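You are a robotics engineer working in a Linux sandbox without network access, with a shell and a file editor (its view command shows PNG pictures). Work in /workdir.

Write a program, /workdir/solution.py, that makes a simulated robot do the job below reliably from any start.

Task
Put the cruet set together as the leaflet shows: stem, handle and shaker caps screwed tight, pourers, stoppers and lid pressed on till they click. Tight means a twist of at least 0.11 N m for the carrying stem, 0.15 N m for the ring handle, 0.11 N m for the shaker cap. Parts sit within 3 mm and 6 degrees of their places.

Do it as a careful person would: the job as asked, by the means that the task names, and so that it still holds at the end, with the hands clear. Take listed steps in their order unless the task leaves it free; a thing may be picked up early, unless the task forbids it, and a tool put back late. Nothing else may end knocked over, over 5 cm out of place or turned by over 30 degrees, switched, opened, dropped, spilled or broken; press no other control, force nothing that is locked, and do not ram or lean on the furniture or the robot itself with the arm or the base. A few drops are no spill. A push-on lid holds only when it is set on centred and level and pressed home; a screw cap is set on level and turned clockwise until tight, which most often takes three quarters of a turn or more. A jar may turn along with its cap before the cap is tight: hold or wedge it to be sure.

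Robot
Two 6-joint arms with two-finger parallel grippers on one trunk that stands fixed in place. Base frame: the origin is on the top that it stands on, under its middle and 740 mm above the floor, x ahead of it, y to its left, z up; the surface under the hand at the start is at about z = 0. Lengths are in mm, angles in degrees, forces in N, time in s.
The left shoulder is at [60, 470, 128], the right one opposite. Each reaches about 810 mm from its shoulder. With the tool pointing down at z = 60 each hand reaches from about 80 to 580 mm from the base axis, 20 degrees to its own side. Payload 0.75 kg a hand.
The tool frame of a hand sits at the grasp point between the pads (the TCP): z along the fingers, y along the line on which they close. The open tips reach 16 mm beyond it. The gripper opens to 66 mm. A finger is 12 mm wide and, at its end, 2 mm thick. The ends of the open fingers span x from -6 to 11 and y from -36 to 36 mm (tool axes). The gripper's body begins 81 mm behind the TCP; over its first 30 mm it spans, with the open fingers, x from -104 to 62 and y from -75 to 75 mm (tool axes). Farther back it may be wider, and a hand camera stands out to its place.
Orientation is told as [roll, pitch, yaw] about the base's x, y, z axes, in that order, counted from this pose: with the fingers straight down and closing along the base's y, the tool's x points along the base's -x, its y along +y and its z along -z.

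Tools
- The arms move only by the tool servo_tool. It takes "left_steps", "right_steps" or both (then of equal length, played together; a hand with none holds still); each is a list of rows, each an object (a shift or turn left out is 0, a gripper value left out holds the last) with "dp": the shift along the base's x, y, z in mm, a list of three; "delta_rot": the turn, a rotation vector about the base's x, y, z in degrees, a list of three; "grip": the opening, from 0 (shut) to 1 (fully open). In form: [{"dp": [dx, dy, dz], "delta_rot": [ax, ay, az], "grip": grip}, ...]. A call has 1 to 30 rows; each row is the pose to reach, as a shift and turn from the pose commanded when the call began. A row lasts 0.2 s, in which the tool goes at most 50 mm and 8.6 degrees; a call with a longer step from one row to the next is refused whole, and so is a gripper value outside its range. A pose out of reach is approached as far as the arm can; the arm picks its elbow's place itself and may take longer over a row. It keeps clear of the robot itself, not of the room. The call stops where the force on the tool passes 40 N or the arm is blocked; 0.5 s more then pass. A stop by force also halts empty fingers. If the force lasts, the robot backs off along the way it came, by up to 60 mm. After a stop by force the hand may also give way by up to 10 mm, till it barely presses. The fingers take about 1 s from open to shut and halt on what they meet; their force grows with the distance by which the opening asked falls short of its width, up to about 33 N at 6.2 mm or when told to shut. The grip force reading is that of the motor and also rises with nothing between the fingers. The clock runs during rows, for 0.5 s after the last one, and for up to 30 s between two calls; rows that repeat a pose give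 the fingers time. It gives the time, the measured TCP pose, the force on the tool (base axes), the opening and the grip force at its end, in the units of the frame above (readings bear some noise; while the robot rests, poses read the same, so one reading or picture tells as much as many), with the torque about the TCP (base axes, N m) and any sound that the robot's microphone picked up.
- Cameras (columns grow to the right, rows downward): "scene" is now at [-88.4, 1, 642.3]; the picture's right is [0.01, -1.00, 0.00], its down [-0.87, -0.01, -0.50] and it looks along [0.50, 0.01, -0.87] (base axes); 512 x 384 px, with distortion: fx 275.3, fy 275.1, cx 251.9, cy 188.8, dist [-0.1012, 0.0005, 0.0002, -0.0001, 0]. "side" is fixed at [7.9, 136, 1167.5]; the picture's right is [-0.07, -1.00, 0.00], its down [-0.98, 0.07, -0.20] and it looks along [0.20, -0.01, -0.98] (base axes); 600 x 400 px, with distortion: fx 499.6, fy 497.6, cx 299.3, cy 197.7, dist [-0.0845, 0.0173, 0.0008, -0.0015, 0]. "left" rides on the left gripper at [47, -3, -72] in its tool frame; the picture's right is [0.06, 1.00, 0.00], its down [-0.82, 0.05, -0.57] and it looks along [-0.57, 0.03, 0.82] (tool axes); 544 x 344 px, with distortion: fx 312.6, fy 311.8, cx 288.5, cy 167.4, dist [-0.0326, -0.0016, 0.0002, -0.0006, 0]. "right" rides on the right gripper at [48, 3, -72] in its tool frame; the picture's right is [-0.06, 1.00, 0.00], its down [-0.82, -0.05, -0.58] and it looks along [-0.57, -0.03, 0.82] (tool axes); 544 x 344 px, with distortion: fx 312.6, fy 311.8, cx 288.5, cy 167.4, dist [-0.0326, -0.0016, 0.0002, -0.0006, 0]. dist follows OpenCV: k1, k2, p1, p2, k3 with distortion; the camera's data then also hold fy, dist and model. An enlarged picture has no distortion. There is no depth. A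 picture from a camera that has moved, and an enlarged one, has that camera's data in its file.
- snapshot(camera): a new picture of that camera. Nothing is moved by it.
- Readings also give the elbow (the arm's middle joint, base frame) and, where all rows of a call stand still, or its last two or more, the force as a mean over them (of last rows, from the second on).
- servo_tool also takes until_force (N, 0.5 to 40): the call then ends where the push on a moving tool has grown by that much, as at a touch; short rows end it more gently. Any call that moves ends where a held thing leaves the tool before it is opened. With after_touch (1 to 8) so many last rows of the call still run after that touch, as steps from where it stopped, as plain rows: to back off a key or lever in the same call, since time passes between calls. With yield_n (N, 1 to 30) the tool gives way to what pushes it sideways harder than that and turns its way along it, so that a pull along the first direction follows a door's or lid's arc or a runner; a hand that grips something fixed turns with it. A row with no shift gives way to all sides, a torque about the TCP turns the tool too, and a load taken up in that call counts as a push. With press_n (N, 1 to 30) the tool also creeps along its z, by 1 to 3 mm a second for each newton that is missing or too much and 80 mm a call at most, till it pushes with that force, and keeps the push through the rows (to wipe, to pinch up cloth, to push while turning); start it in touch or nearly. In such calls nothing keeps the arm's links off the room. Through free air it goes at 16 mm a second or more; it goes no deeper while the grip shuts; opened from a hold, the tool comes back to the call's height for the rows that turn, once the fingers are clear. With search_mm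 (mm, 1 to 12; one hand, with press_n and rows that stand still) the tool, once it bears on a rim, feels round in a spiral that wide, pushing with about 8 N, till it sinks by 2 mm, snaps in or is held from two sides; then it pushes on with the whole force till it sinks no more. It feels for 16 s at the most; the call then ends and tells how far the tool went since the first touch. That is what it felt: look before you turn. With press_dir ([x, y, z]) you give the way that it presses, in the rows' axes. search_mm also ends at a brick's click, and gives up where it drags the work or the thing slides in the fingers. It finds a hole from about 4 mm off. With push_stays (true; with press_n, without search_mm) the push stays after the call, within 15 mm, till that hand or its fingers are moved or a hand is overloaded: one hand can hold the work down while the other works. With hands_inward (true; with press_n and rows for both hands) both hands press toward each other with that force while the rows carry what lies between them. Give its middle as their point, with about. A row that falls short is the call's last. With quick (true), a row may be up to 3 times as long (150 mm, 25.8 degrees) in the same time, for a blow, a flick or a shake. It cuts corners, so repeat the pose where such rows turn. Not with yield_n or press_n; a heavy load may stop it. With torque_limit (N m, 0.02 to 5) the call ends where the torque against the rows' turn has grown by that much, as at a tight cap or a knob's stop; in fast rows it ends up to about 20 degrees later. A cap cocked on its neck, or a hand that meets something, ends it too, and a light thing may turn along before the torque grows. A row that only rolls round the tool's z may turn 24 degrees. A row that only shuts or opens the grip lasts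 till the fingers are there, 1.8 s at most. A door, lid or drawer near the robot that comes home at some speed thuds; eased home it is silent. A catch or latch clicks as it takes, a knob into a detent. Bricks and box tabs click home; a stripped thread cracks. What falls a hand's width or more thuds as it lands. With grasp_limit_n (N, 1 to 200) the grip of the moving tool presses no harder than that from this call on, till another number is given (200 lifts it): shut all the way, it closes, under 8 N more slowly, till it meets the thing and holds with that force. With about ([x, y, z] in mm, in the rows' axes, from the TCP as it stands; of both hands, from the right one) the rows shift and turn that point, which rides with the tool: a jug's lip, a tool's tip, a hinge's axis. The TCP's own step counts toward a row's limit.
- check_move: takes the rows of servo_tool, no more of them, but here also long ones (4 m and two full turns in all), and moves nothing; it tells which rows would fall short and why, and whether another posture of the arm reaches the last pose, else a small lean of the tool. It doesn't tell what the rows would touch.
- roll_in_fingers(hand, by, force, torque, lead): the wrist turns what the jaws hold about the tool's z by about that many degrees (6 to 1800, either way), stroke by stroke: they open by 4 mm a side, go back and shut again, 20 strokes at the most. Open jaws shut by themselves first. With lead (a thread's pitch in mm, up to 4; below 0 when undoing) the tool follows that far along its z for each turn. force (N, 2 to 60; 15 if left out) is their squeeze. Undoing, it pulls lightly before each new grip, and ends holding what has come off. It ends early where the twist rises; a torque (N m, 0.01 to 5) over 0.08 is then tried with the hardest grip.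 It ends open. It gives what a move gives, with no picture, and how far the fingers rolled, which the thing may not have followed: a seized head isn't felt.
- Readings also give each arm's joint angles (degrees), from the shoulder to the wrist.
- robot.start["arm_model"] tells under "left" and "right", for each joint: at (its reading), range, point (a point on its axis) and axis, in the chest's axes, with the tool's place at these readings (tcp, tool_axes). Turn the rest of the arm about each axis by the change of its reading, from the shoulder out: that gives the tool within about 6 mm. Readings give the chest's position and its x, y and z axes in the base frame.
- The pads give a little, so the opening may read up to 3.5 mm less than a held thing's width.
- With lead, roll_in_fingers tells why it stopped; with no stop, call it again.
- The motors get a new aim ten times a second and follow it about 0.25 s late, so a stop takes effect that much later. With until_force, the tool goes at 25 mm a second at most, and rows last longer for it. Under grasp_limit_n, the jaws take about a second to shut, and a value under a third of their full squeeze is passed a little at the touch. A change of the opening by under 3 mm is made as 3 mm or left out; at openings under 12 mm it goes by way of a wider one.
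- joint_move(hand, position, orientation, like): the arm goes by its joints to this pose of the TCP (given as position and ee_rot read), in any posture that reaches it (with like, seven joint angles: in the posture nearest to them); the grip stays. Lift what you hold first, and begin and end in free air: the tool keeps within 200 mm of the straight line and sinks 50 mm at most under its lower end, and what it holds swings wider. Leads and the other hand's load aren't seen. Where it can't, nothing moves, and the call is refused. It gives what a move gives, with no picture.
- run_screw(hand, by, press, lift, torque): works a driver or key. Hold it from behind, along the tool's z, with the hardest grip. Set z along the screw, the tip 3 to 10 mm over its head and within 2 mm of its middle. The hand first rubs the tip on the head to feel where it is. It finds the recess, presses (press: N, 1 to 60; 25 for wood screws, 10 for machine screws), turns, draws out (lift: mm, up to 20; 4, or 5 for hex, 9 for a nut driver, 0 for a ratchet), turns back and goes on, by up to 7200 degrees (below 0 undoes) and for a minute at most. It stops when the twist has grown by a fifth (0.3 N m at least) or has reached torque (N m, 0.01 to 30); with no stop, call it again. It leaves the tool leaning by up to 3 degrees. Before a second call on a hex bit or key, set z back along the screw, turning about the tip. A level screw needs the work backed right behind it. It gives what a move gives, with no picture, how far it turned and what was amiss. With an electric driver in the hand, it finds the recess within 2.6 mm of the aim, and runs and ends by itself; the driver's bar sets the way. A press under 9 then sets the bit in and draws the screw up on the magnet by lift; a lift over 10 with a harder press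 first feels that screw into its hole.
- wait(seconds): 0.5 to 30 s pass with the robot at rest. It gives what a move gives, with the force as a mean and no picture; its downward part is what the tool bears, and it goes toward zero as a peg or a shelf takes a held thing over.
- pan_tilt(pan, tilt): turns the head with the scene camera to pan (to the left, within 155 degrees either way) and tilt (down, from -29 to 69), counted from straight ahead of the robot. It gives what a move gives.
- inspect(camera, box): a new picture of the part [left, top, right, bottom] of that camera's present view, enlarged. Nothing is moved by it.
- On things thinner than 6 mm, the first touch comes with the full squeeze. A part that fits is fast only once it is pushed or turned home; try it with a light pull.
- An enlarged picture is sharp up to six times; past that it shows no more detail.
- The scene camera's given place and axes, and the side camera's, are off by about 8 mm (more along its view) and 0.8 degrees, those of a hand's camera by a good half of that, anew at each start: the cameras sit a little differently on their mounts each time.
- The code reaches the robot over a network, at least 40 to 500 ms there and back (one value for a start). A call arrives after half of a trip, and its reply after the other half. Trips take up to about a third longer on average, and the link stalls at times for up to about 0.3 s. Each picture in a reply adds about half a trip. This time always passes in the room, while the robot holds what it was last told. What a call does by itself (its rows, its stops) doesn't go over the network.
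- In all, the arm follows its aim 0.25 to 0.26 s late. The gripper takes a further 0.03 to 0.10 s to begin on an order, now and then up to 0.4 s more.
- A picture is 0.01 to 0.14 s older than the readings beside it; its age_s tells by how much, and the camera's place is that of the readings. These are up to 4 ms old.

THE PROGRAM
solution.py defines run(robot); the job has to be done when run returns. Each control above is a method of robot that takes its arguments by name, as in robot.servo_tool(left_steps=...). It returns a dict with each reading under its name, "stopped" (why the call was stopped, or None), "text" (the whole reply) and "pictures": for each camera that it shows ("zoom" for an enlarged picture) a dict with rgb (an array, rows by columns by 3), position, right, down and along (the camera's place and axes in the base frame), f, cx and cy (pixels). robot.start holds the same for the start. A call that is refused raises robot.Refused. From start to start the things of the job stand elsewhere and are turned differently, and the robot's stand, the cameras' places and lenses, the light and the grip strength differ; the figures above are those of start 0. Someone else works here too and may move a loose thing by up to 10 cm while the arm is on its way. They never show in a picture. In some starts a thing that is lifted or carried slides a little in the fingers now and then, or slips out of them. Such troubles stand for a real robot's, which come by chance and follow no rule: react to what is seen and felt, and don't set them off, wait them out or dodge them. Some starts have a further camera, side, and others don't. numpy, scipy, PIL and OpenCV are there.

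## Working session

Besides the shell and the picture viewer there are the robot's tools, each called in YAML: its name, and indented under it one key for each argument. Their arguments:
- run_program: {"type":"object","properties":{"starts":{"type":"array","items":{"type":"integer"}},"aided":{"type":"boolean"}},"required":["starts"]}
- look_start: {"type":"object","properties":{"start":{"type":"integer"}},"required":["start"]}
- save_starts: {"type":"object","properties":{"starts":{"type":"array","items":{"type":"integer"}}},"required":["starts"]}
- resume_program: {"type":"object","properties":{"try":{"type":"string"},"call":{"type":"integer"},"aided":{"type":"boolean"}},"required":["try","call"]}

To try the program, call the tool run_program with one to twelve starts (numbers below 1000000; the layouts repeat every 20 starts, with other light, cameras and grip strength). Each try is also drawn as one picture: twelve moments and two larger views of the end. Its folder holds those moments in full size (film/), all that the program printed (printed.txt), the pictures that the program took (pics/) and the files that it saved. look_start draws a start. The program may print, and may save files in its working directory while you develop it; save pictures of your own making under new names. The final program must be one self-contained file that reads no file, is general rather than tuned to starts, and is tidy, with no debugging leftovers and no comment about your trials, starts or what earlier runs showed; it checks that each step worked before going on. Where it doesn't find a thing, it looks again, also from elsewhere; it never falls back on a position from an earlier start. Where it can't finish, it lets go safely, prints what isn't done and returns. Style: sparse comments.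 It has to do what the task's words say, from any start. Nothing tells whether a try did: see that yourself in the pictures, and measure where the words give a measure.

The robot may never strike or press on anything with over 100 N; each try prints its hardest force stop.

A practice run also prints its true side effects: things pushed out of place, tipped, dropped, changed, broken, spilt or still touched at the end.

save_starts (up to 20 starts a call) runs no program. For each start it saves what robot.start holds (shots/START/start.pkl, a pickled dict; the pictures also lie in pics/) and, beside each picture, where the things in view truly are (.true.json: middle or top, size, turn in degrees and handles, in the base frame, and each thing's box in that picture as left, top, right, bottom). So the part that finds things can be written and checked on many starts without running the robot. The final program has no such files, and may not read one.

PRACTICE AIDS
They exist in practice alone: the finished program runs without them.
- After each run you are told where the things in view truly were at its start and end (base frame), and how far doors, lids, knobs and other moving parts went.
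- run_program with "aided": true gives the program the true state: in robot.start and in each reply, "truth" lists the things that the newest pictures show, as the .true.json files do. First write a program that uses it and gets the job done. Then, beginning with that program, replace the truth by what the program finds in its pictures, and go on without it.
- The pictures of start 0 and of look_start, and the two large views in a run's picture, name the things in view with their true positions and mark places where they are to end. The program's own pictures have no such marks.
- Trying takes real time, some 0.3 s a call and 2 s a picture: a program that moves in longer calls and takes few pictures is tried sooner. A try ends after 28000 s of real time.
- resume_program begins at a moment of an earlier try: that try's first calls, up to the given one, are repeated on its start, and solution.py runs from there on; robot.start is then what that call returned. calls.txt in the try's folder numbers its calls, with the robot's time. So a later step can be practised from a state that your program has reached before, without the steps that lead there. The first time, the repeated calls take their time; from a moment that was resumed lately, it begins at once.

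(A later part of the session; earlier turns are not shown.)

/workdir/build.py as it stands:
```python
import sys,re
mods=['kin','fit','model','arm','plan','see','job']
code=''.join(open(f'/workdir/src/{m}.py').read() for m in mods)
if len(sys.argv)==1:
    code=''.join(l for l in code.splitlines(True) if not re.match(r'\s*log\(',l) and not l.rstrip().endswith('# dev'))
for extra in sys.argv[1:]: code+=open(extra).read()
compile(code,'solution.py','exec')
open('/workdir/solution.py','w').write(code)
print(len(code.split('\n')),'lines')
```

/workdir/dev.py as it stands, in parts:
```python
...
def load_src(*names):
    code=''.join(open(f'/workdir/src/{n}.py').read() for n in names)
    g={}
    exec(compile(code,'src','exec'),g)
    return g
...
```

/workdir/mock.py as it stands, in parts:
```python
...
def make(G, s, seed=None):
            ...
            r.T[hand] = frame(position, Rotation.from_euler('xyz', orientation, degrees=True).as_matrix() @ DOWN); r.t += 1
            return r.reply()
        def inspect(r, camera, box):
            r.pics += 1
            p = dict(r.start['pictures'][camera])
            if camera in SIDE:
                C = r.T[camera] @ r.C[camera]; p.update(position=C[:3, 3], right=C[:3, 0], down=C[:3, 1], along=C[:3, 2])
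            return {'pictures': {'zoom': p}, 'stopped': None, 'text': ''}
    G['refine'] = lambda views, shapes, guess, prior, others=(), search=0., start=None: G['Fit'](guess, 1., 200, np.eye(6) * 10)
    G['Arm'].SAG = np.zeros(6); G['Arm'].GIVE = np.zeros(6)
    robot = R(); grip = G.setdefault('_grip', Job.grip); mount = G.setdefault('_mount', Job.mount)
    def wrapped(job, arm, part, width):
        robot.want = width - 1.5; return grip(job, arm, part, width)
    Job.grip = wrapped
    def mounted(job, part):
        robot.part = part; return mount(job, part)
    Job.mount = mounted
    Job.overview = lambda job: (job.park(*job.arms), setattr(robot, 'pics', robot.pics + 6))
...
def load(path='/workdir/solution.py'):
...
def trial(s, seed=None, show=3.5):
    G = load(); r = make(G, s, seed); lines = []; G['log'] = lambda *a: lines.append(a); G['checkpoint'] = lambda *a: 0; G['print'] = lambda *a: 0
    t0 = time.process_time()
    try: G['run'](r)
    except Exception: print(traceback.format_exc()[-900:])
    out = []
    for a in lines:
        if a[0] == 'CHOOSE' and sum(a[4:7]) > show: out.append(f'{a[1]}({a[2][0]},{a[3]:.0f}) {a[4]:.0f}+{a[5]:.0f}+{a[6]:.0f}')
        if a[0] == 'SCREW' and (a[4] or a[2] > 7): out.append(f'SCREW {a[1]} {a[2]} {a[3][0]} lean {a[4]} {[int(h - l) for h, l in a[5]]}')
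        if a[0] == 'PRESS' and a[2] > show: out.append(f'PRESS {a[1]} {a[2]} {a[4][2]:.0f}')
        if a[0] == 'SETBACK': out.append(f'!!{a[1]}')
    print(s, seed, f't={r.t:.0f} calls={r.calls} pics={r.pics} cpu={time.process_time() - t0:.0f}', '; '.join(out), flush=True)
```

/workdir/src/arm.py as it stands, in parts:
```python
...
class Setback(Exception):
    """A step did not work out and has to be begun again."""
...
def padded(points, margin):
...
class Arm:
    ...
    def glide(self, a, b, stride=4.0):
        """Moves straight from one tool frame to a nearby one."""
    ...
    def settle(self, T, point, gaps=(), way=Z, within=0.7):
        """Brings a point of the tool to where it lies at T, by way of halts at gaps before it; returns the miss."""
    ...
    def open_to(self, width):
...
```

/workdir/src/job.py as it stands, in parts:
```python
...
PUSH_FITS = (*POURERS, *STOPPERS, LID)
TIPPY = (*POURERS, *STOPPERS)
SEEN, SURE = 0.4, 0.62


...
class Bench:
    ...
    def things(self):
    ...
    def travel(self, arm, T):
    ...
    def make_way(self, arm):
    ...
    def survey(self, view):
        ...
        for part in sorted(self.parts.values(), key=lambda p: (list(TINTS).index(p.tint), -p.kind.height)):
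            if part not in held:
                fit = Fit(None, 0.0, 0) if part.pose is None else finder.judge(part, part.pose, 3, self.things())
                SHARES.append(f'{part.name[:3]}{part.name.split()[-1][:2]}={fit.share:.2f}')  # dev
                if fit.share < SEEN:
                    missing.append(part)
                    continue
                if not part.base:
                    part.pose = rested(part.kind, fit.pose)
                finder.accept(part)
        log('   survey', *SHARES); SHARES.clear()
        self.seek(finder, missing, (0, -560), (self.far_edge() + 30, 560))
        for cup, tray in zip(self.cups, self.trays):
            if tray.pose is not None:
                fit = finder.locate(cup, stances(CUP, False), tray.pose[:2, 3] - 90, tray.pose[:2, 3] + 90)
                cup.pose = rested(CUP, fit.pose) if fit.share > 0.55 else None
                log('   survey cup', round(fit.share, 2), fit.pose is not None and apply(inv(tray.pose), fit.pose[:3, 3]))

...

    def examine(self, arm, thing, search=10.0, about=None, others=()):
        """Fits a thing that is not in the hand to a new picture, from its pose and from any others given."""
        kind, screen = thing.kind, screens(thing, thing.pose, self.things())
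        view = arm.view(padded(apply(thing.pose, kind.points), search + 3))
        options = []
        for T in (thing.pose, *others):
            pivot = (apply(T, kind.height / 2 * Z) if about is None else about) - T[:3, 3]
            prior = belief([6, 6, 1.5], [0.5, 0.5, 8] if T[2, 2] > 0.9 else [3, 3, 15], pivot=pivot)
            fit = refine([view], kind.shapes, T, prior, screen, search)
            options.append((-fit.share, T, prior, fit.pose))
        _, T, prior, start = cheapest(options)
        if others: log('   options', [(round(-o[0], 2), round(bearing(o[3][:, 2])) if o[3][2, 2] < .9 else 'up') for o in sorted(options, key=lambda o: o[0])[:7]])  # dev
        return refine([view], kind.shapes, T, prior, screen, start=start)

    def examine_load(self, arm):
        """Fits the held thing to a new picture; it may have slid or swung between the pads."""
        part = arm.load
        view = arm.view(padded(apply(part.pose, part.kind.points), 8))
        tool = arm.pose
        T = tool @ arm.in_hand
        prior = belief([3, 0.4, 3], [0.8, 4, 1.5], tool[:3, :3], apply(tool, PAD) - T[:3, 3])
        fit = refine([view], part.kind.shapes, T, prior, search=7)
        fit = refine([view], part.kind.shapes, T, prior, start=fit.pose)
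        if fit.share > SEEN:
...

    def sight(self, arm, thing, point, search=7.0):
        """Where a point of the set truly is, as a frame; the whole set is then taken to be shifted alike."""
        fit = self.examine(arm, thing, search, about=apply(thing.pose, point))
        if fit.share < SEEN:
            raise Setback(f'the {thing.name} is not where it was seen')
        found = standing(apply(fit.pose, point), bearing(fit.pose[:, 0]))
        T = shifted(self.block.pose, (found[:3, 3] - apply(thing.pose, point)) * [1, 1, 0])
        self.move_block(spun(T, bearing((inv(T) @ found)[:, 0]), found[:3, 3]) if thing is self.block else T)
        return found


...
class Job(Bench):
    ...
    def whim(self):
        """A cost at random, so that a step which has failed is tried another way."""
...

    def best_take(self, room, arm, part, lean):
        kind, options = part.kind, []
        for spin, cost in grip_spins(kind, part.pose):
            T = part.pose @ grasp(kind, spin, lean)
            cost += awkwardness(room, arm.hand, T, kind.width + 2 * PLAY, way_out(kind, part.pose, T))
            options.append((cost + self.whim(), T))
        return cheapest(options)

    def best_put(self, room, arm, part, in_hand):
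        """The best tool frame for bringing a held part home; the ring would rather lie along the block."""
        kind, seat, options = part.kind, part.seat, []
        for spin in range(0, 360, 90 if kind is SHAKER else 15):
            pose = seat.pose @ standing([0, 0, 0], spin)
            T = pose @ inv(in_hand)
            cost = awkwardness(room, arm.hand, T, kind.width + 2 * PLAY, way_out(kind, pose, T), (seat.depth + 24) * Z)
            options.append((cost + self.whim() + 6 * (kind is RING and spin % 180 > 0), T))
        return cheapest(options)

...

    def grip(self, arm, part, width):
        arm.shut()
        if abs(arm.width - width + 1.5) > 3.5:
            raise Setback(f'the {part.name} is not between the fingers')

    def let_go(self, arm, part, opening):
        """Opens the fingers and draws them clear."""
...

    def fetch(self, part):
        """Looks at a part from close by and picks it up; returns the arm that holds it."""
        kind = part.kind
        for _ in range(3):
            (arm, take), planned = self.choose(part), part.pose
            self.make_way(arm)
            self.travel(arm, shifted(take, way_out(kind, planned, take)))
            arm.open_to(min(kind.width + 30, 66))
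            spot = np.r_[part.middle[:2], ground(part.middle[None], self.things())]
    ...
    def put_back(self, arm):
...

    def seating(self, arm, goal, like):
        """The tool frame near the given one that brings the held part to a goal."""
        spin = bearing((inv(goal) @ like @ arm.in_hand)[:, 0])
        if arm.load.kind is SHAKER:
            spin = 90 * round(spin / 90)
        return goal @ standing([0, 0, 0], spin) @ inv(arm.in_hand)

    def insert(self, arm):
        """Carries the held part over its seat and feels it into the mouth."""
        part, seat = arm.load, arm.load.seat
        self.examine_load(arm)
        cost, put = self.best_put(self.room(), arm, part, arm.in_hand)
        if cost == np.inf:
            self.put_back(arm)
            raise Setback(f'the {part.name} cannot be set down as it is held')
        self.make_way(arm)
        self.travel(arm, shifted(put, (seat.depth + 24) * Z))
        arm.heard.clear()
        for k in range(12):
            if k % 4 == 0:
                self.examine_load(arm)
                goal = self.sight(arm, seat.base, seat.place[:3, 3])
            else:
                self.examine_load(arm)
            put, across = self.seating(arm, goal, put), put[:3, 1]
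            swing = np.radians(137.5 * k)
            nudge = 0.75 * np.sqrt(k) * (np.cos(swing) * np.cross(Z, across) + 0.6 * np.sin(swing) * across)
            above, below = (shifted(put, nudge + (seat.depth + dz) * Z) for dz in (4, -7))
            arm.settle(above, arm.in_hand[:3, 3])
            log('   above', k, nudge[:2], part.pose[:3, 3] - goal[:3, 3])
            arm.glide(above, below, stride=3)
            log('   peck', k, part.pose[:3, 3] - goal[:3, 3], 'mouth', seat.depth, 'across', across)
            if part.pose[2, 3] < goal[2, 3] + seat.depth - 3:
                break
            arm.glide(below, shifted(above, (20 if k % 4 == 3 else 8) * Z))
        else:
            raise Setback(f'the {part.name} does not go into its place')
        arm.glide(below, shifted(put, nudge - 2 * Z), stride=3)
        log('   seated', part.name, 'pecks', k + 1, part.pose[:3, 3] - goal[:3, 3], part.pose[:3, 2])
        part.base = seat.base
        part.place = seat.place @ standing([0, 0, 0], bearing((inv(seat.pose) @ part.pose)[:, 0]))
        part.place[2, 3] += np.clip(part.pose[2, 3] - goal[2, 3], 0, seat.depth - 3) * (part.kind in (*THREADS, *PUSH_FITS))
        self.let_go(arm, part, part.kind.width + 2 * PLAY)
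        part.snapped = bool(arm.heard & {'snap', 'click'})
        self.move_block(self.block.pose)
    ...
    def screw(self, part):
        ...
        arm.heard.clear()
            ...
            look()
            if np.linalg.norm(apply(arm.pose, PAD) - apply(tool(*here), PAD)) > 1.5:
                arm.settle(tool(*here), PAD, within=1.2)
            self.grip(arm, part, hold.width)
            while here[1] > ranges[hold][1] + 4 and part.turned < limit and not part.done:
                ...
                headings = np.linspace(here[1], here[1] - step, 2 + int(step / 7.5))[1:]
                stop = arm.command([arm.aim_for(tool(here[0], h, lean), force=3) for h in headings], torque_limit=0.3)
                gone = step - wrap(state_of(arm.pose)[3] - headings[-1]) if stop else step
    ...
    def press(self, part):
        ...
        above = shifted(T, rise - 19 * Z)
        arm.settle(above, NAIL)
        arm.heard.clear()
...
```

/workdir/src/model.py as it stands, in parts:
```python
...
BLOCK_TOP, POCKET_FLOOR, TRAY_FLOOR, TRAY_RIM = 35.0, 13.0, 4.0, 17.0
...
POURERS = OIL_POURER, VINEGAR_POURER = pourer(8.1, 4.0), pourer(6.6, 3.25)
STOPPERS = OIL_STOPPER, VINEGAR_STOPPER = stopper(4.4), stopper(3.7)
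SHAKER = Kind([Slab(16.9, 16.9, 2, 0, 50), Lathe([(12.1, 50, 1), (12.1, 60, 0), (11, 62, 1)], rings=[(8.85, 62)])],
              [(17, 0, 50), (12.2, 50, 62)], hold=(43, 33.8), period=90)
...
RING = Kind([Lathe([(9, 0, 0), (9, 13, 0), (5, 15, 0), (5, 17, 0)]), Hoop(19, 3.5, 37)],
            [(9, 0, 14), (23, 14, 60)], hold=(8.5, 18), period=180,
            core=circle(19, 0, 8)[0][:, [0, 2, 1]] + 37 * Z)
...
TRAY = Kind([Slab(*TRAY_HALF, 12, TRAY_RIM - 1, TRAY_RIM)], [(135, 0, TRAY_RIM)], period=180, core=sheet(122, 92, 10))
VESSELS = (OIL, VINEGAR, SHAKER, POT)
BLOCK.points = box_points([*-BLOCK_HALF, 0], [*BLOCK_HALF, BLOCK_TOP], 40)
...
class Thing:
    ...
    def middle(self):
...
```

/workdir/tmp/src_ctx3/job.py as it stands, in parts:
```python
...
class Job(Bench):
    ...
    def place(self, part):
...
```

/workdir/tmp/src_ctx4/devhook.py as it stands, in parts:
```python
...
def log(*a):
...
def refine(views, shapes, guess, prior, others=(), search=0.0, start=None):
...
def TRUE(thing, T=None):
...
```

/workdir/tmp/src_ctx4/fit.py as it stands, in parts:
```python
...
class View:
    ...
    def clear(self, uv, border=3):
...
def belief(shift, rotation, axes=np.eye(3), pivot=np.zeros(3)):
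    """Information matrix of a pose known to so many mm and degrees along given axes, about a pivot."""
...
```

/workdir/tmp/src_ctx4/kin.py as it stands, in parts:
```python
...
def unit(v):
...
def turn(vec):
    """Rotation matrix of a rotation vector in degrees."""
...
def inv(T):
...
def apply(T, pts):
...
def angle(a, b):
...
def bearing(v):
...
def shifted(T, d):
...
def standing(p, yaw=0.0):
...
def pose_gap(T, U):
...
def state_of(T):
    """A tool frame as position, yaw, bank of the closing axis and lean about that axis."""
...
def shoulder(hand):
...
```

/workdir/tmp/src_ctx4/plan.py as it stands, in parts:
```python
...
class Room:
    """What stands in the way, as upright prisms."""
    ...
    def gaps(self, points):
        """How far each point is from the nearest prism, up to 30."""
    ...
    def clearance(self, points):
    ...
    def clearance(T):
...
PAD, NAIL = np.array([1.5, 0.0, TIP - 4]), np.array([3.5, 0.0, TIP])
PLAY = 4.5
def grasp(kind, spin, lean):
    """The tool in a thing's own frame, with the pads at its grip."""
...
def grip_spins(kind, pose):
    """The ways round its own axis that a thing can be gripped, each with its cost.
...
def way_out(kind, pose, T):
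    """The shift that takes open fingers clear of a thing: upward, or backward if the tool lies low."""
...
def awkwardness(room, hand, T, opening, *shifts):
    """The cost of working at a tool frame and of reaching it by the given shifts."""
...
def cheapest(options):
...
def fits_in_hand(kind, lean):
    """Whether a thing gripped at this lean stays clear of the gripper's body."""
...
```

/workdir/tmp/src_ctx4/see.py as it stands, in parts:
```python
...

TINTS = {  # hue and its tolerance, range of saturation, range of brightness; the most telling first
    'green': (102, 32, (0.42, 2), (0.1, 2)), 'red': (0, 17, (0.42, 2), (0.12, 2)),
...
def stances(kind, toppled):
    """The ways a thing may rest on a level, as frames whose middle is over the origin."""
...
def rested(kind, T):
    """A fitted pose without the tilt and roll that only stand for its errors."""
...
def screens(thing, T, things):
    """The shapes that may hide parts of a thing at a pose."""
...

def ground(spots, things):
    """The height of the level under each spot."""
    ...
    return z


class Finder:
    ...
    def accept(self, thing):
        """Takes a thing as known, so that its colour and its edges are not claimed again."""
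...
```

```bash
cd /workdir && cat > tmp/ed.py <<'EOF'
def sub(path, old, new, count=1):
    s=open(path).read(); assert s.count(old)>=1, (path, old[:60]); open(path,'w').write(s.replace(old,new,count))
def between(path, start, end, new):
    s=open(path).read(); a=s.index(start); b=s.index(end,a); open(path,'w').write(s[:a]+new+s[b:])
J,A,M,P,S,F,K=[f'/workdir/src/{n}.py' for n in 'job arm model plan see fit kin'.split()]
EOF
python3 - <<'EOF'
exec(open('/workdir/tmp/ed.py').read())
sub(J,"SEEN, SURE = 0.4, 0.62\n","")
sub(S,"TINTS = {","SEEN, SURE = 0.4, 0.62  # shares of a thing's outline that are found\nTINTS = {")
sub(S,"def ground(spots",'''def best_fit(view, kind, guesses, screen, search, axes=(X, Y)):
    """The best fit from several guesses, each a pose with its prior; a poor one is tried again from all around."""
    tries = [(refine([view], kind.shapes, T, prior, screen, search), T, prior) for T, prior in guesses]
    if len(tries) > 1: log('   options', [(round(o[0].share, 2), round(bearing(o[1][:, 2])) if o[1][2, 2] < .9 else 'up') for o in sorted(tries, key=lambda o: -o[0].share)[:6]])  # dev
    fit, T, prior = max(tries, key=lambda t: t[0].share)
    if fit.share < SURE:
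        starts = [shifted(T, 2.5 * (a * axes[0] + b * axes[1])) for a, b in itertools.product((-1, 0, 1), repeat=2)]
        fit = max(fit, *(refine([view], kind.shapes, T, prior, screen, 1.0, U) for U in starts), key=lambda f: f.share)
    return refine([view], kind.shapes, T, prior, screen, start=fit.pose)


def ground(spots''')
sub(J,"""                    part.pose = rested(part.kind, fit.pose)
                finder.accept(part)
""","""                    part.pose = shifted(rested(part.kind, fit.pose), (part.pose - fit.pose)[2, 3] * Z)
                finder.accept(part)
""")
between(J,"    def examine(self","    def sight(",'''    def examine(self, arm, thing, search=10.0, about=None, others=()):
        """Fits a thing that is not in the hand to a new picture, from its pose and from any others given."""
        kind, guesses = thing.kind, []
        if kind is RING and thing.upright:
            others = [thing.pose @ standing([0, 0, 0], yaw) for yaw in (-32, -16, 16, 32)]
        for T in (thing.pose, *others):
            pivot = (apply(T, kind.height / 2 * Z) if about is None else about) - T[:3, 3]
            guesses.append((T, belief([6, 6, 1.5], [0.5, 0.5, 8] if T[2, 2] > 0.9 else [3, 3, 15], pivot=pivot)))
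        view = arm.view(padded(apply(thing.pose, kind.points), search + 3))
        return best_fit(view, kind, guesses, screens(thing, thing.pose, self.things()), search)

    def examine_load(self, arm):
        """Fits the held thing to a new picture; it may have slid or swung between the pads."""
        part = arm.load
        view = arm.view(padded(apply(part.pose, part.kind.points), 8))
        tool = arm.pose
        T = tool @ arm.in_hand
        prior = belief([3, 0.4, 3], [0.8, 4, 1.5], tool[:3, :3], apply(tool, PAD) - T[:3, 3])
        fit = best_fit(view, part.kind, [(T, prior)], (), 7, (tool[:3, 0], tool[:3, 2]))
        if fit.share > SEEN:
            arm.in_hand, part.pose = inv(tool) @ fit.pose, fit.pose

''')
between(J,"    def best_put(self","    def grip(self",'''    def best_put(self, room, arm, part, in_hand, goal):
        """The best tool frame for bringing a held part to a goal; the ring would rather lie along the block."""
        kind, options = part.kind, []
        for spin in range(0, 360, 90 if kind is SHAKER else 15) if goal[2, 2] > 0.9 else [0]:
            pose = goal @ standing([0, 0, 0], spin)
            T = pose @ inv(in_hand)
            cost = awkwardness(room, arm.hand, T, kind.width + 2 * PLAY, way_out(kind, pose, T), (part.seat.depth + HOVER) * Z)
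            options.append((cost + self.whim() + 6 * (kind is RING and spin % 180 > 0), T))
        return cheapest(options)

    def plan_carrying(self, room, part, start, goal, most=np.inf):
        """The cost, arm and tool frame of the best way to take a part from one pose to another.

        A lean below zero brings the camera low, where it sees the seat badly.
        """
        if start[2, 2] > 0.9:
            leans = [((lean / (15 if lean > 0 else 12)) ** 2, lean) for lean in range(-35, 45, 5)]
        elif goal[2, 2] > 0.9:
            leans = [(((lean - 68) / 15) ** 2, lean) for lean in range(45, 110, 6)]
        else:
            leans = [((more / 15) ** 2, s * (90 + more)) for more in range(-30, 31, 10) for s in (-1, 1)]
        best = (most, None, None)
        for (cost, lean), arm in itertools.product(sorted(leans), self.arms):
            near = max(np.linalg.norm(T[:3, 3] - shoulder(arm.hand)) for T in (start, goal)) < 780
            if cost < best[0] and near and fits_in_hand(part.kind, lean):
                first, take = self.best_take(room, arm, part.kind, start, lean)
                if cost + first < best[0]:
                    second, put = self.best_put(room, arm, part, inv(take) @ start, goal)
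                    best = cheapest([best, (cost + first + second, arm, take)])
        return best

    def stopovers(self, room, part):
        """Poses in which a part could be set down in free space: near the middle, and near where it is."""
        spots = np.array([(x, y, 0.0) for x in range(100, 480, 20) for y in range(-400, 401, 20)])
        spots[:, 2] = ground(spots, self.things())
        pegs = [(*apply(t.pose, peg)[:2], 0, 0, 0, 5, 20) for t in self.trays if t.pose is not None for peg in PEGS]
        around = Room([p for p in room.prisms if p[6] > TRAY_FLOOR] + pegs)
        spots = spots[around.gaps(spots * [1, 1, 0]) > 29]
        for target in ((60, 0, 0), part.middle, (400, 0, 0), (200, 130, 0), (200, -130, 0)):
            for spot in sorted(spots, key=lambda spot: np.linalg.norm(spot - target))[:1]:
                poses = [shifted(T, spot) for T in stances(part.kind, True) if (T[2, 2] > 0.9) == part.upright]
                yield from (T for T in poses[::1 + len(poses) // 10] if around.clearance(apply(T, part.kind.points)) > 6)

    def choose(self, part):
        """The arm and tool frame that take a part, and where it is first set down if that is much easier."""
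        room, seat = self.room(part), part.seat.pose
        best = (*self.plan_carrying(room, part, part.pose, seat), None)
        direct = best[0]  # dev
        for stop in self.stopovers(room, part) if best[0] > 10 else ():
            second, arm, _ = self.plan_carrying(room, part, stop, seat, min(best[0], 30) - 6)
            if arm:
                first, arm, take = self.plan_carrying(room, part, part.pose, stop, best[0] - 6 - second)
                best = (first + second + 6, arm, take, stop) if arm else best
        if best[1] is None:
            raise Setback(f'neither arm can bring the {part.name} to its place')
        log('CHOOSE', part.name, best[1].hand, round(best[0], 1), round(direct, 1), round(angle(-best[2][:3, 2], part.pose[:3, 2])), state_of(best[2]), best[3] is not None and (best[3][:3, 3], best[3][:3, 2]))
        return best[1:]

    def descend(self, arm, part, take, opening):
        """Brings the open fingers from above a part to either side of it."""
        out = way_out(part.kind, part.pose, take)
        arm.open_to(opening)
        miss = arm.settle(take, PAD, (np.linalg.norm(out) - 12, 5), unit(out), within=1.3)
        if np.linalg.norm(miss) > 4:
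            raise Setback(f'the fingers do not get down to the {part.name}')

''')
between(J,"    def best_take(self","        return cheapest(options)",'''    def best_take(self, room, arm, kind, pose, lean):
        options = []
        for spin, cost in grip_spins(kind, pose):
            T = pose @ grasp(kind, spin, lean)
            cost += awkwardness(room, arm.hand, T, kind.width + 2 * PLAY, way_out(kind, pose, T))
            options.append((cost + self.whim(), T))
''')
between(J,"    def fetch(self","    def seating(",'''    def inspect(self, arm, part):
        """Finds a loose part anew from close by; tells whether it was about where it was taken to be."""
        kind, before = part.kind, part.pose
        arm.open_to(min(kind.width + 30, 66))
        spot = np.r_[part.middle[:2], ground(part.middle[None], self.things())]
        unsure = kind in TIPPY or not part.upright
        fit = self.examine(arm, part, others=[shifted(T, spot) for T in stances(kind, True)] if unsure else ())
        if fit.share < SEEN:
            part.not_at.append(spot)
            part.pose = None
            raise Setback(f'the {part.name} is not where it was seen')
        part.pose = rested(kind, fit.pose)
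        if part.upright and not kind.period:
            part.pose = standing(part.pose[:3, 3], bearing(before[:, 0]))
        log('   found', pose_gap(part.pose, before), TRUE(part))
        return np.abs(pose_gap(part.pose, before) / [12, 12, 12, 15, 15, 15]).max() < 1

    def pick_up(self, arm, part, take):
        kind = part.kind
        self.descend(arm, part, take, kind.width + 2 * PLAY)
        self.grip(arm, part, kind.width)
        in_hand = inv(arm.pose) @ part.pose
        in_hand[1, 3] -= apply(in_hand, kind.grip_height * Z)[1]
        self.origin, part.turned, part.snapped = part.pose, 0.0, False
        arm.load, arm.in_hand = part, in_hand
        part.not_at.clear()
        self.examine_load(arm)
        arm.glide(take, shifted(take, 30 * Z), stride=5)

    def put_down(self, arm, goal):
        part = arm.load
        self.examine_load(arm)
        cost, put = self.best_put(self.room(), arm, part, arm.in_hand, goal)
        if cost == np.inf:
            goal, put = self.origin, self.origin @ inv(arm.in_hand)
        self.make_way(arm)
        self.travel(arm, shifted(put, 30 * Z))
        self.examine_load(arm)
        put = self.seating(arm, goal, put)
        arm.settle(shifted(put, 4 * Z), arm.in_hand[:3, 3], [12], within=1.5)
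        arm.glide(shifted(put, 4 * Z), shifted(put, -1.5 * Z), stride=2)
        self.let_go(arm, part, part.kind.width + 2 * PLAY)
        part.pose = rested(part.kind, put @ arm.in_hand)

    def fetch(self, part):
        """Picks a part up so that it can be brought to its seat; returns the arm that holds it."""
        for _ in range(6):
            (arm, take, stopover), planned = self.choose(part), part.pose
            self.make_way(arm)
            self.travel(arm, shifted(take, way_out(part.kind, planned, take)))
            if self.inspect(arm, part):
                self.pick_up(arm, part, part.pose @ inv(planned) @ take)
                if stopover is None:
                    return arm
                self.put_down(arm, stopover)
        raise Setback(f'no hold is found on the {part.name}')

''')
between(J,"    def insert(self","        else:\n            raise Setback(f'the {part.name} does not go",'''    def insert(self, arm):
        """Carries the held part over its seat and feels it into the mouth."""
        part, seat = arm.load, arm.load.seat
        self.examine_load(arm)
        cost, put = self.best_put(self.room(), arm, part, arm.in_hand, seat.pose)
        if cost == np.inf:
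            self.put_down(arm, self.origin)
            raise Setback(f'the {part.name} cannot be brought to its place as it is held')
        self.make_way(arm)
        self.travel(arm, shifted(put, (seat.depth + HOVER) * Z))
        arm.heard.clear()
        for k in range(12):
            self.examine_load(arm)
            if k % 3 == 0:
                goal = self.sight(arm, seat.base, seat.place[:3, 3])
            put = self.seating(arm, goal, put)
            nudge = turn(137.5 * k * Z) @ X * 0.65 * np.sqrt(max(k - 1, 0))
            above, below = (shifted(put, nudge + (seat.depth + dz) * Z) for dz in (4, -7))
            arm.settle(above, arm.in_hand[:3, 3], (4,) if k % 3 else (9, 4))
            log('   above', k, nudge[:2], part.pose[:3, 3] - goal[:3, 3])
            arm.glide(above, below, stride=3)
            log('   peck', k, part.pose[:3, 3] - goal[:3, 3], 'mouth', round(seat.depth, 1), 'across', put[:2, 1])
            if part.pose[2, 3] < goal[2, 3] + seat.depth - 3:
                break
            arm.glide(below, shifted(above, (HOVER - 4 if k % 3 == 2 else 10) * Z))
''')
sub(J,"TIPPY = (*POURERS, *STOPPERS)\n","TIPPY = (*POURERS, *STOPPERS)\nHOVER = 24\n")
sub(M,"VESSELS = ","PEGS = [(0, 0, 0), *itertools.product((-90, 90), (-61, 61), (0,))]\nVESSELS = ")
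sub(J,"""            if np.linalg.norm(apply(arm.pose, PAD) - apply(tool(*here), PAD)) > 1.5:
                arm.settle(tool(*here), PAD, within=1.2)
""","""            if np.linalg.norm(apply(arm.pose, PAD) - apply(tool(*here), PAD)) > 1.2:
                arm.settle(tool(*here), PAD, within=1.0)
""")
sub(J,"force=3) for h","force=2) for h")
sub(J,"arm.settle(above, NAIL)","arm.settle(above, NAIL, [7], within=1.0)")
sub(J,"self.put_back(arm)","self.put_down(arm, self.origin)")
EOF
grep -n "put_back\|STOPPER\b" src/*.py; python3 - <<'EOF'
exec(open('/workdir/tmp/ed.py').read())
m='/workdir/mock.py'
sub(m,"G['Arm'].SAG = np.zeros(6); G['Arm'].GIVE = np.zeros(6)","G['Arm'].aim_for = lambda arm, T, force=0: T")
between(m,"        if a[0] == 'CHOOSE'","        if a[0] == 'SCREW'","""        if a[0] == 'CHOOSE' and a[3] > show: out.append(f'{a[1]}({a[2][0]},{a[5]:.0f}) {a[3]:.0f}' + (f' VIA {a[7][0][:2].round()} (direct {a[4]})' if a[7] else ''))
""")
sub(m,"G['Fit'](guess, 1., 200,","G['Fit'](guess, 1., 200,")
EOF
python3 build.py src/devhook.py; cat > tmp/m.py <<'EOF'
import mock,sys,os
for s in range(int(os.environ['K']),20,2): mock.trial(s,None,7)
EOF
(K=0 python3 - < tmp/m.py > tmp/m0.txt 2>&1 & K=1 python3 - < tmp/m.py > tmp/m1.txt 2>&1; wait); cut -c1-330 tmp/m0.txt tmp/m1.txt
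```

```text
src/job.py:11:    ('oil stopper', OIL_STOPPER, 'green', 'oil pourer', 23.1, 37.3),
src/job.py:12:    ('vinegar stopper', VINEGAR_STOPPER, 'red', 'vinegar pourer', 23.1, 37.3),
src/model.py:71:STOPPERS = OIL_STOPPER, VINEGAR_STOPPER = stopper(4.4), stopper(3.7)
1905 lines
0 None t=968 calls=505 pics=228 cpu=9 salt shaker(l,30) 8; SCREW salt cap 7.0 r lean -8 [170]; SCREW pepper cap 7.5 r lean -8 [170]
2 None t=966 calls=507 pics=228 cpu=16 oil pourer(l,45) 32; vinegar stopper(r,93) 9; SCREW salt cap 7.8 l lean -8 [170]; SCREW pepper cap 7.4 r lean -8 [170]
4 None t=960 calls=515 pics=233 cpu=7 SCREW salt cap 7.4 l lean -8 [170]; SCREW pepper cap 6.9 r lean -8 [200]; ring(r,15) 8; SCREW ring 15.3 r lean -15 [160, 120]
6 None t=927 calls=488 pics=226 cpu=7 SCREW salt cap 7.5 l lean -8 [160]; SCREW pepper cap 6.7 r lean -8 [200]
8 None t=982 calls=506 pics=226 cpu=8 vinegar stopper(r,93) 9; SCREW salt cap 7.4 r lean 8 [170]; SCREW pepper cap 7.0 r lean 8 [180]
10 None t=986 calls=493 pics=226 cpu=14 vinegar stopper(r,87) 10; SCREW salt cap 7.1 l lean -8 [170]; SCREW pepper cap 6.6 r lean -8 [200]
12 None t=934 calls=488 pics=226 cpu=7 SCREW salt cap 7.2 l lean -8 [170]; SCREW pepper cap 6.8 r lean -8 [200]
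14 None t=930 calls=490 pics=226 cpu=17 oil pourer(l,69) 8; vinegar pourer(r,63) 13; salt shaker(l,30) 9; SCREW salt cap 7.4 r lean -8 [160]; SCREW pepper cap 7.0 r lean -8 [190]
16 None t=1002 calls=521 pics=232 cpu=24 oil stopper(l,87) 100; vinegar stopper(r,90) 8 VIA [ 290. -264.] (direct 14.6); salt shaker(l,30) 10; SCREW salt cap 7.2 r lean -8 [160]; SCREW pepper cap 7.1 r lean -8 [180]
18 None t=955 calls=494 pics=227 cpu=15 vinegar pourer(r,63) 12; SCREW salt cap 7.3 r lean -8 [170]; SCREW pepper cap 7.4 r lean -8 [180]
1 None t=935 calls=491 pics=226 cpu=6 vinegar stopper(r,81) 9; SCREW salt cap 7.4 l lean -8 [170]; SCREW pepper cap 6.7 r lean -8 [200]
3 None t=1015 calls=511 pics=229 cpu=21 vinegar pourer(r,69) 12; vinegar stopper(r,90) 7 VIA [ 212. -213.] (direct 12.6); SCREW salt cap 7.0 l lean -8 [170]; SCREW pepper cap 6.7 r lean -8 [210]
5 None t=992 calls=512 pics=228 cpu=10 SCREW salt cap 7.1 r lean -8 [170]; SCREW pepper cap 7.7 r lean -8 [160]
7 None t=938 calls=490 pics=226 cpu=7 vinegar stopper(r,81) 8; SCREW salt cap 7.5 l lean -8 [170]; SCREW pepper cap 6.6 r lean -8 [200]
9 None t=994 calls=521 pics=234 cpu=14 salt shaker(l,0) 12 VIA [200. 120.] (direct 15.5); SCREW salt cap 7.1 r lean -8 [170]; SCREW pepper cap 7.5 r lean -8 [170]; ring(r,15) 8
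11 None t=975 calls=513 pics=231 cpu=10 vinegar stopper(r,90) 7 VIA [ 305. -269.] (direct 18.4); SCREW salt cap 7.4 l lean -8 [170]; SCREW pepper cap 6.6 r lean -8 [200]
13 None t=965 calls=511 pics=231 cpu=22 oil pourer(l,51) 49; SCREW salt cap 7.5 r lean -8 [170]; SCREW pepper cap 7.2 r lean -8 [200]; ring(r,25) 10
15 None t=992 calls=518 pics=232 cpu=18 oil pourer(l,90) 14 VIA [389. 376.] (direct 21.2); pepper shaker(r,5) 7 VIA [100.   0.] (direct inf); SCREW salt cap 7.9 l lean -8 [150]; SCREW pepper cap 6.6 l lean -8 [210]
17 None t=919 calls=488 pics=226 cpu=6 SCREW salt cap 7.7 l lean -8 [160]; SCREW pepper cap 6.7 r lean -8 [210]
19 None t=924 calls=489 pics=226 cpu=8 SCREW salt cap 7.5 l lean -8 [170]; SCREW pepper cap 6.6 r lean -8 [200]
```

```bash
cd /workdir; ls; cat src/devhook.py; wc -l src/*.py
```

```text
build.py
dev.py
dimfit.py
exp
mock.py
mont.py
pics
runs
shots
showfit.py
solution.py
src
start0
tmp


# ---------------------------------------------------------------- development only
import pickle, os, time, sys, traceback
np.set_printoptions(precision=1, suppress=True, linewidth=250)
_trace = open('trace.txt', 'w')
def log(*a):
    print(*a, file=_trace, flush=True)
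SHARES, PLAN, SPY = [], [], [None]
def _things(tr):
    tr = tr['things'] if isinstance(tr, dict) else tr
    if tr and isinstance(tr[0], list): tr = tr[0]
    return [t for t in tr or [] if 'size' in t]
class Spy:
    def __init__(s, robot):
        s.r = robot; s.n = 0; s.start = robot.start; s.Refused = robot.Refused; s.truth = {}; s.t = 0
        s.learn(robot.start.get('truth'))
        if not s.start.get('pictures') or 'scene' not in s.start['pictures']:
            s.start = dict(s.start, pictures=pickle.load(open(RESUME[0] + '/lenses.pkl', 'rb')))
        pickle.dump({k: dict(v, rgb=np.zeros(v['rgb'].shape[:2] + (0,), np.uint8)) for k, v in s.start['pictures'].items()}, open('lenses.pkl', 'wb'))
    def learn(s, tr):
        new = {}
        for t in _things(tr): new.setdefault(t['name'], []).append(dict(t, n=s.n))
        for k, v in new.items():
            old = [t for t in s.truth.get(k, []) if k == 'shaker cap' and len(v) < 2 and t['n'] > s.n - 7 and t['centre'] != v[0]['centre']]
            s.truth[k] = v + old[:1]
    def __getattr__(s, name):
        f = getattr(s.r, name)
        def call(**kw):
            s.n += 1
            r = f(**kw)
            s.learn(r.get('truth')); s.t = r.get('t', s.t)
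            if name not in ('inspect', 'snapshot'):
                h = kw.get('hand') or ('left' if 'left_steps' in kw else 'right')
                rows = kw.get(h + '_steps', [{}])
                o = {k: v for k, v in kw.items() if 'steps' not in k and k not in ('like', 'position', 'orientation', 'hand', 'grasp_limit_n')}
                last = {k: np.round(v, 1).tolist() for k, v in rows[-1].items()}
                if h + '_position' in r:
                    log(f"#{s.n} t={r['t']} {name} {h} n={len(rows)} {list(last.values())} {o or ''} -> p={r[h+'_position']} r={r[h+'_ee_rot']} F={r[h+'_contact_force']} M={r[h+'_torque']} w={r[h+'_width']} g={r[h+'_grip_force']}", 'STOP' if r['stopped'] else '')
                extra = [l for l in r['text'].split('\n') if l and not l.startswith(('left_', 'right_', 't:', 'chest', 'head pan', 'truth')) and 'joints allow' not in l]
                if extra: log('     TEXT', ' | '.join(extra)[:400])
            return r
        return call
_refine = refine
_count = [0]
os.makedirs('fits', exist_ok=True)
def _kinds(shapes): return [k for k, g in globals().items() if isinstance(g, Kind) and g.shapes is shapes]
def _jpg(rgb, q=95): return cv2.imencode('.jpg', rgb, [cv2.IMWRITE_JPEG_QUALITY, q, cv2.IMWRITE_JPEG_SAMPLING_FACTOR, cv2.IMWRITE_JPEG_SAMPLING_FACTOR_444])[1]
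def refine(views, shapes, guess, prior, others=(), search=0.0, start=None):
    f = _refine(views, shapes, guess, prior, others, search, start)
    if not search and start is not None:
        _count[0] += 1
        v = views[0]
        pickle.dump(dict(jpg=_jpg(v.rgb), f=v.f, centre=v.centre, camera=v.camera, covered=cv2.imencode('.png', v.covered)[1], kind=_kinds(shapes), guess=guess, prior=prior, pose=f.pose, share=f.share,
                         others=[(_kinds(o)[0], T) for o, T in others]), open(f'fits/{_count[0]:03d}.pkl', 'wb'))
        log(f'   fit {_count[0]} {_kinds(shapes)[0]} call {SPY[0].n} share {f.share:.2f} n {f.count} moved', pose_gap(f.pose, guess), 'at', f.pose[:3, 3])
    return f
_survey = Bench.survey
def survey(self, view):
    t0 = time.process_time()
    try: _survey(self, view)
    finally:
        pickle.dump(dict(jpg=_jpg(view.rgb, 90), f=view.f, centre=view.centre, camera=view.camera, covered=cv2.imencode('.png', view.covered)[1], truth=SPY[0].truth,
                         things=[(t.name, _kinds(t.kind.shapes)[0], t.pose) for t in self.things()]), open(f'fits/s{SPY[0].n:04d}.pkl', 'wb'))
        bad = [(t.name, TRUE(t)) for t in self.things() if t.kind is not TRAY and ERROR(t) > 5]
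        log('SURVEY call', SPY[0].n, 't', SPY[0].t, f'cpu {time.process_time() - t0:.1f}', 'unknown', [n for n, p in self.parts.items() if p.pose is None], 'off', bad)
Bench.survey = survey
ALIAS = {'stem': 'carrying stem', 'pot': 'toothpick pot', 'lid': 'toothpick lid', 'ring': 'ring handle', 'block': 'cruet block', 'salt cap': 'shaker cap', 'pepper cap': 'shaker cap'}
def _true(thing, T):
    T = thing.pose if T is None else T
    c = SPY[0].truth.get(ALIAS.get(thing.name, thing.name))
    if not c or T is None: return None, None
    mid = apply(T, (23 if thing.kind is BLOCK else thing.kind.height / 2) * Z)
    t = min(c, key=lambda t: np.linalg.norm(mid - t['centre']))
    return t, mid - t['centre']
def ERROR(thing):
    t, e = _true(thing, None)
    return np.linalg.norm(e) if t else 0
def TRUE(thing, T=None):
    t, e = _true(thing, T)
    return f"<{thing.name} {t['centre'][0]:.0f},{t['centre'][1]:.0f} z{t['foot_top_z'][0]:.0f}-{t['foot_top_z'][1]:.0f} y{t['yaw']:.0f} t{t['tilt']} err {e}{' old' * (t['n'] < SPY[0].n - 7)}>" if t else ''
def checkpoint(job, tag):
    name = lambda t: t and t.name
    S = dict(arms=[(a.offsets, a.mount, a.nominal, a.in_hand, name(a.load), a.aim, a.sag, a.adrift) for a in job.arms], flat=[t.pose for t in (job.block, *job.trays, *job.cups)], head=job.head_error,
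             parts={n: (p.pose, name(p.base), p.place, p.turned, p.snapped, p.done) for n, p in job.parts.items()}, n=SPY[0].n)
    pickle.dump(S, open(f'cp_{tag}.pkl', 'wb')); log('CHECKPOINT', tag, 'call', SPY[0].n, 't', SPY[0].t)
def restore(robot, path):
    job = Job(robot); S = pickle.load(open(path, 'rb')); get = lambda n: n and job.parts.get(n, job.block)
    robot.n = S['n']; job.head_error = S['head']
    for t, T in zip((job.block, *job.trays, *job.cups), S['flat']): t.pose = T
    for n, s in S['parts'].items(): p = job.parts[n]; p.pose, p.base, p.place, p.turned, p.snapped, p.done = s[0], get(s[1]), *s[2:]
    for a, s in zip(job.arms, S['arms']): a.offsets, a.mount, a.nominal, a.in_hand = s[:4]; a.load = get(s[4]); a.aim, a.sag, a.adrift = s[5:]
    return job
RESUME = []
_run = run
def run(robot):
    robot = SPY[0] = Spy(robot)
    try:
        if RESUME:
            job = restore(robot, f'{RESUME[0]}/cp_{RESUME[1]}.pkl')
            for n in RESUME[2:]: job.persist(job.mount, job.parts[n])
            if not RESUME[2:]: job.assemble()
            job.persist(job.withdraw, False)
        else: _run(robot)
    except Exception:
        log(traceback.format_exc()); raise
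    log('END t', robot.t, 'cpu', time.process_time())
  180 src/arm.py
  107 src/devhook.py
  278 src/fit.py
  662 src/job.py
  145 src/kin.py
  168 src/model.py
  159 src/plan.py
  205 src/see.py
 1904 total
```

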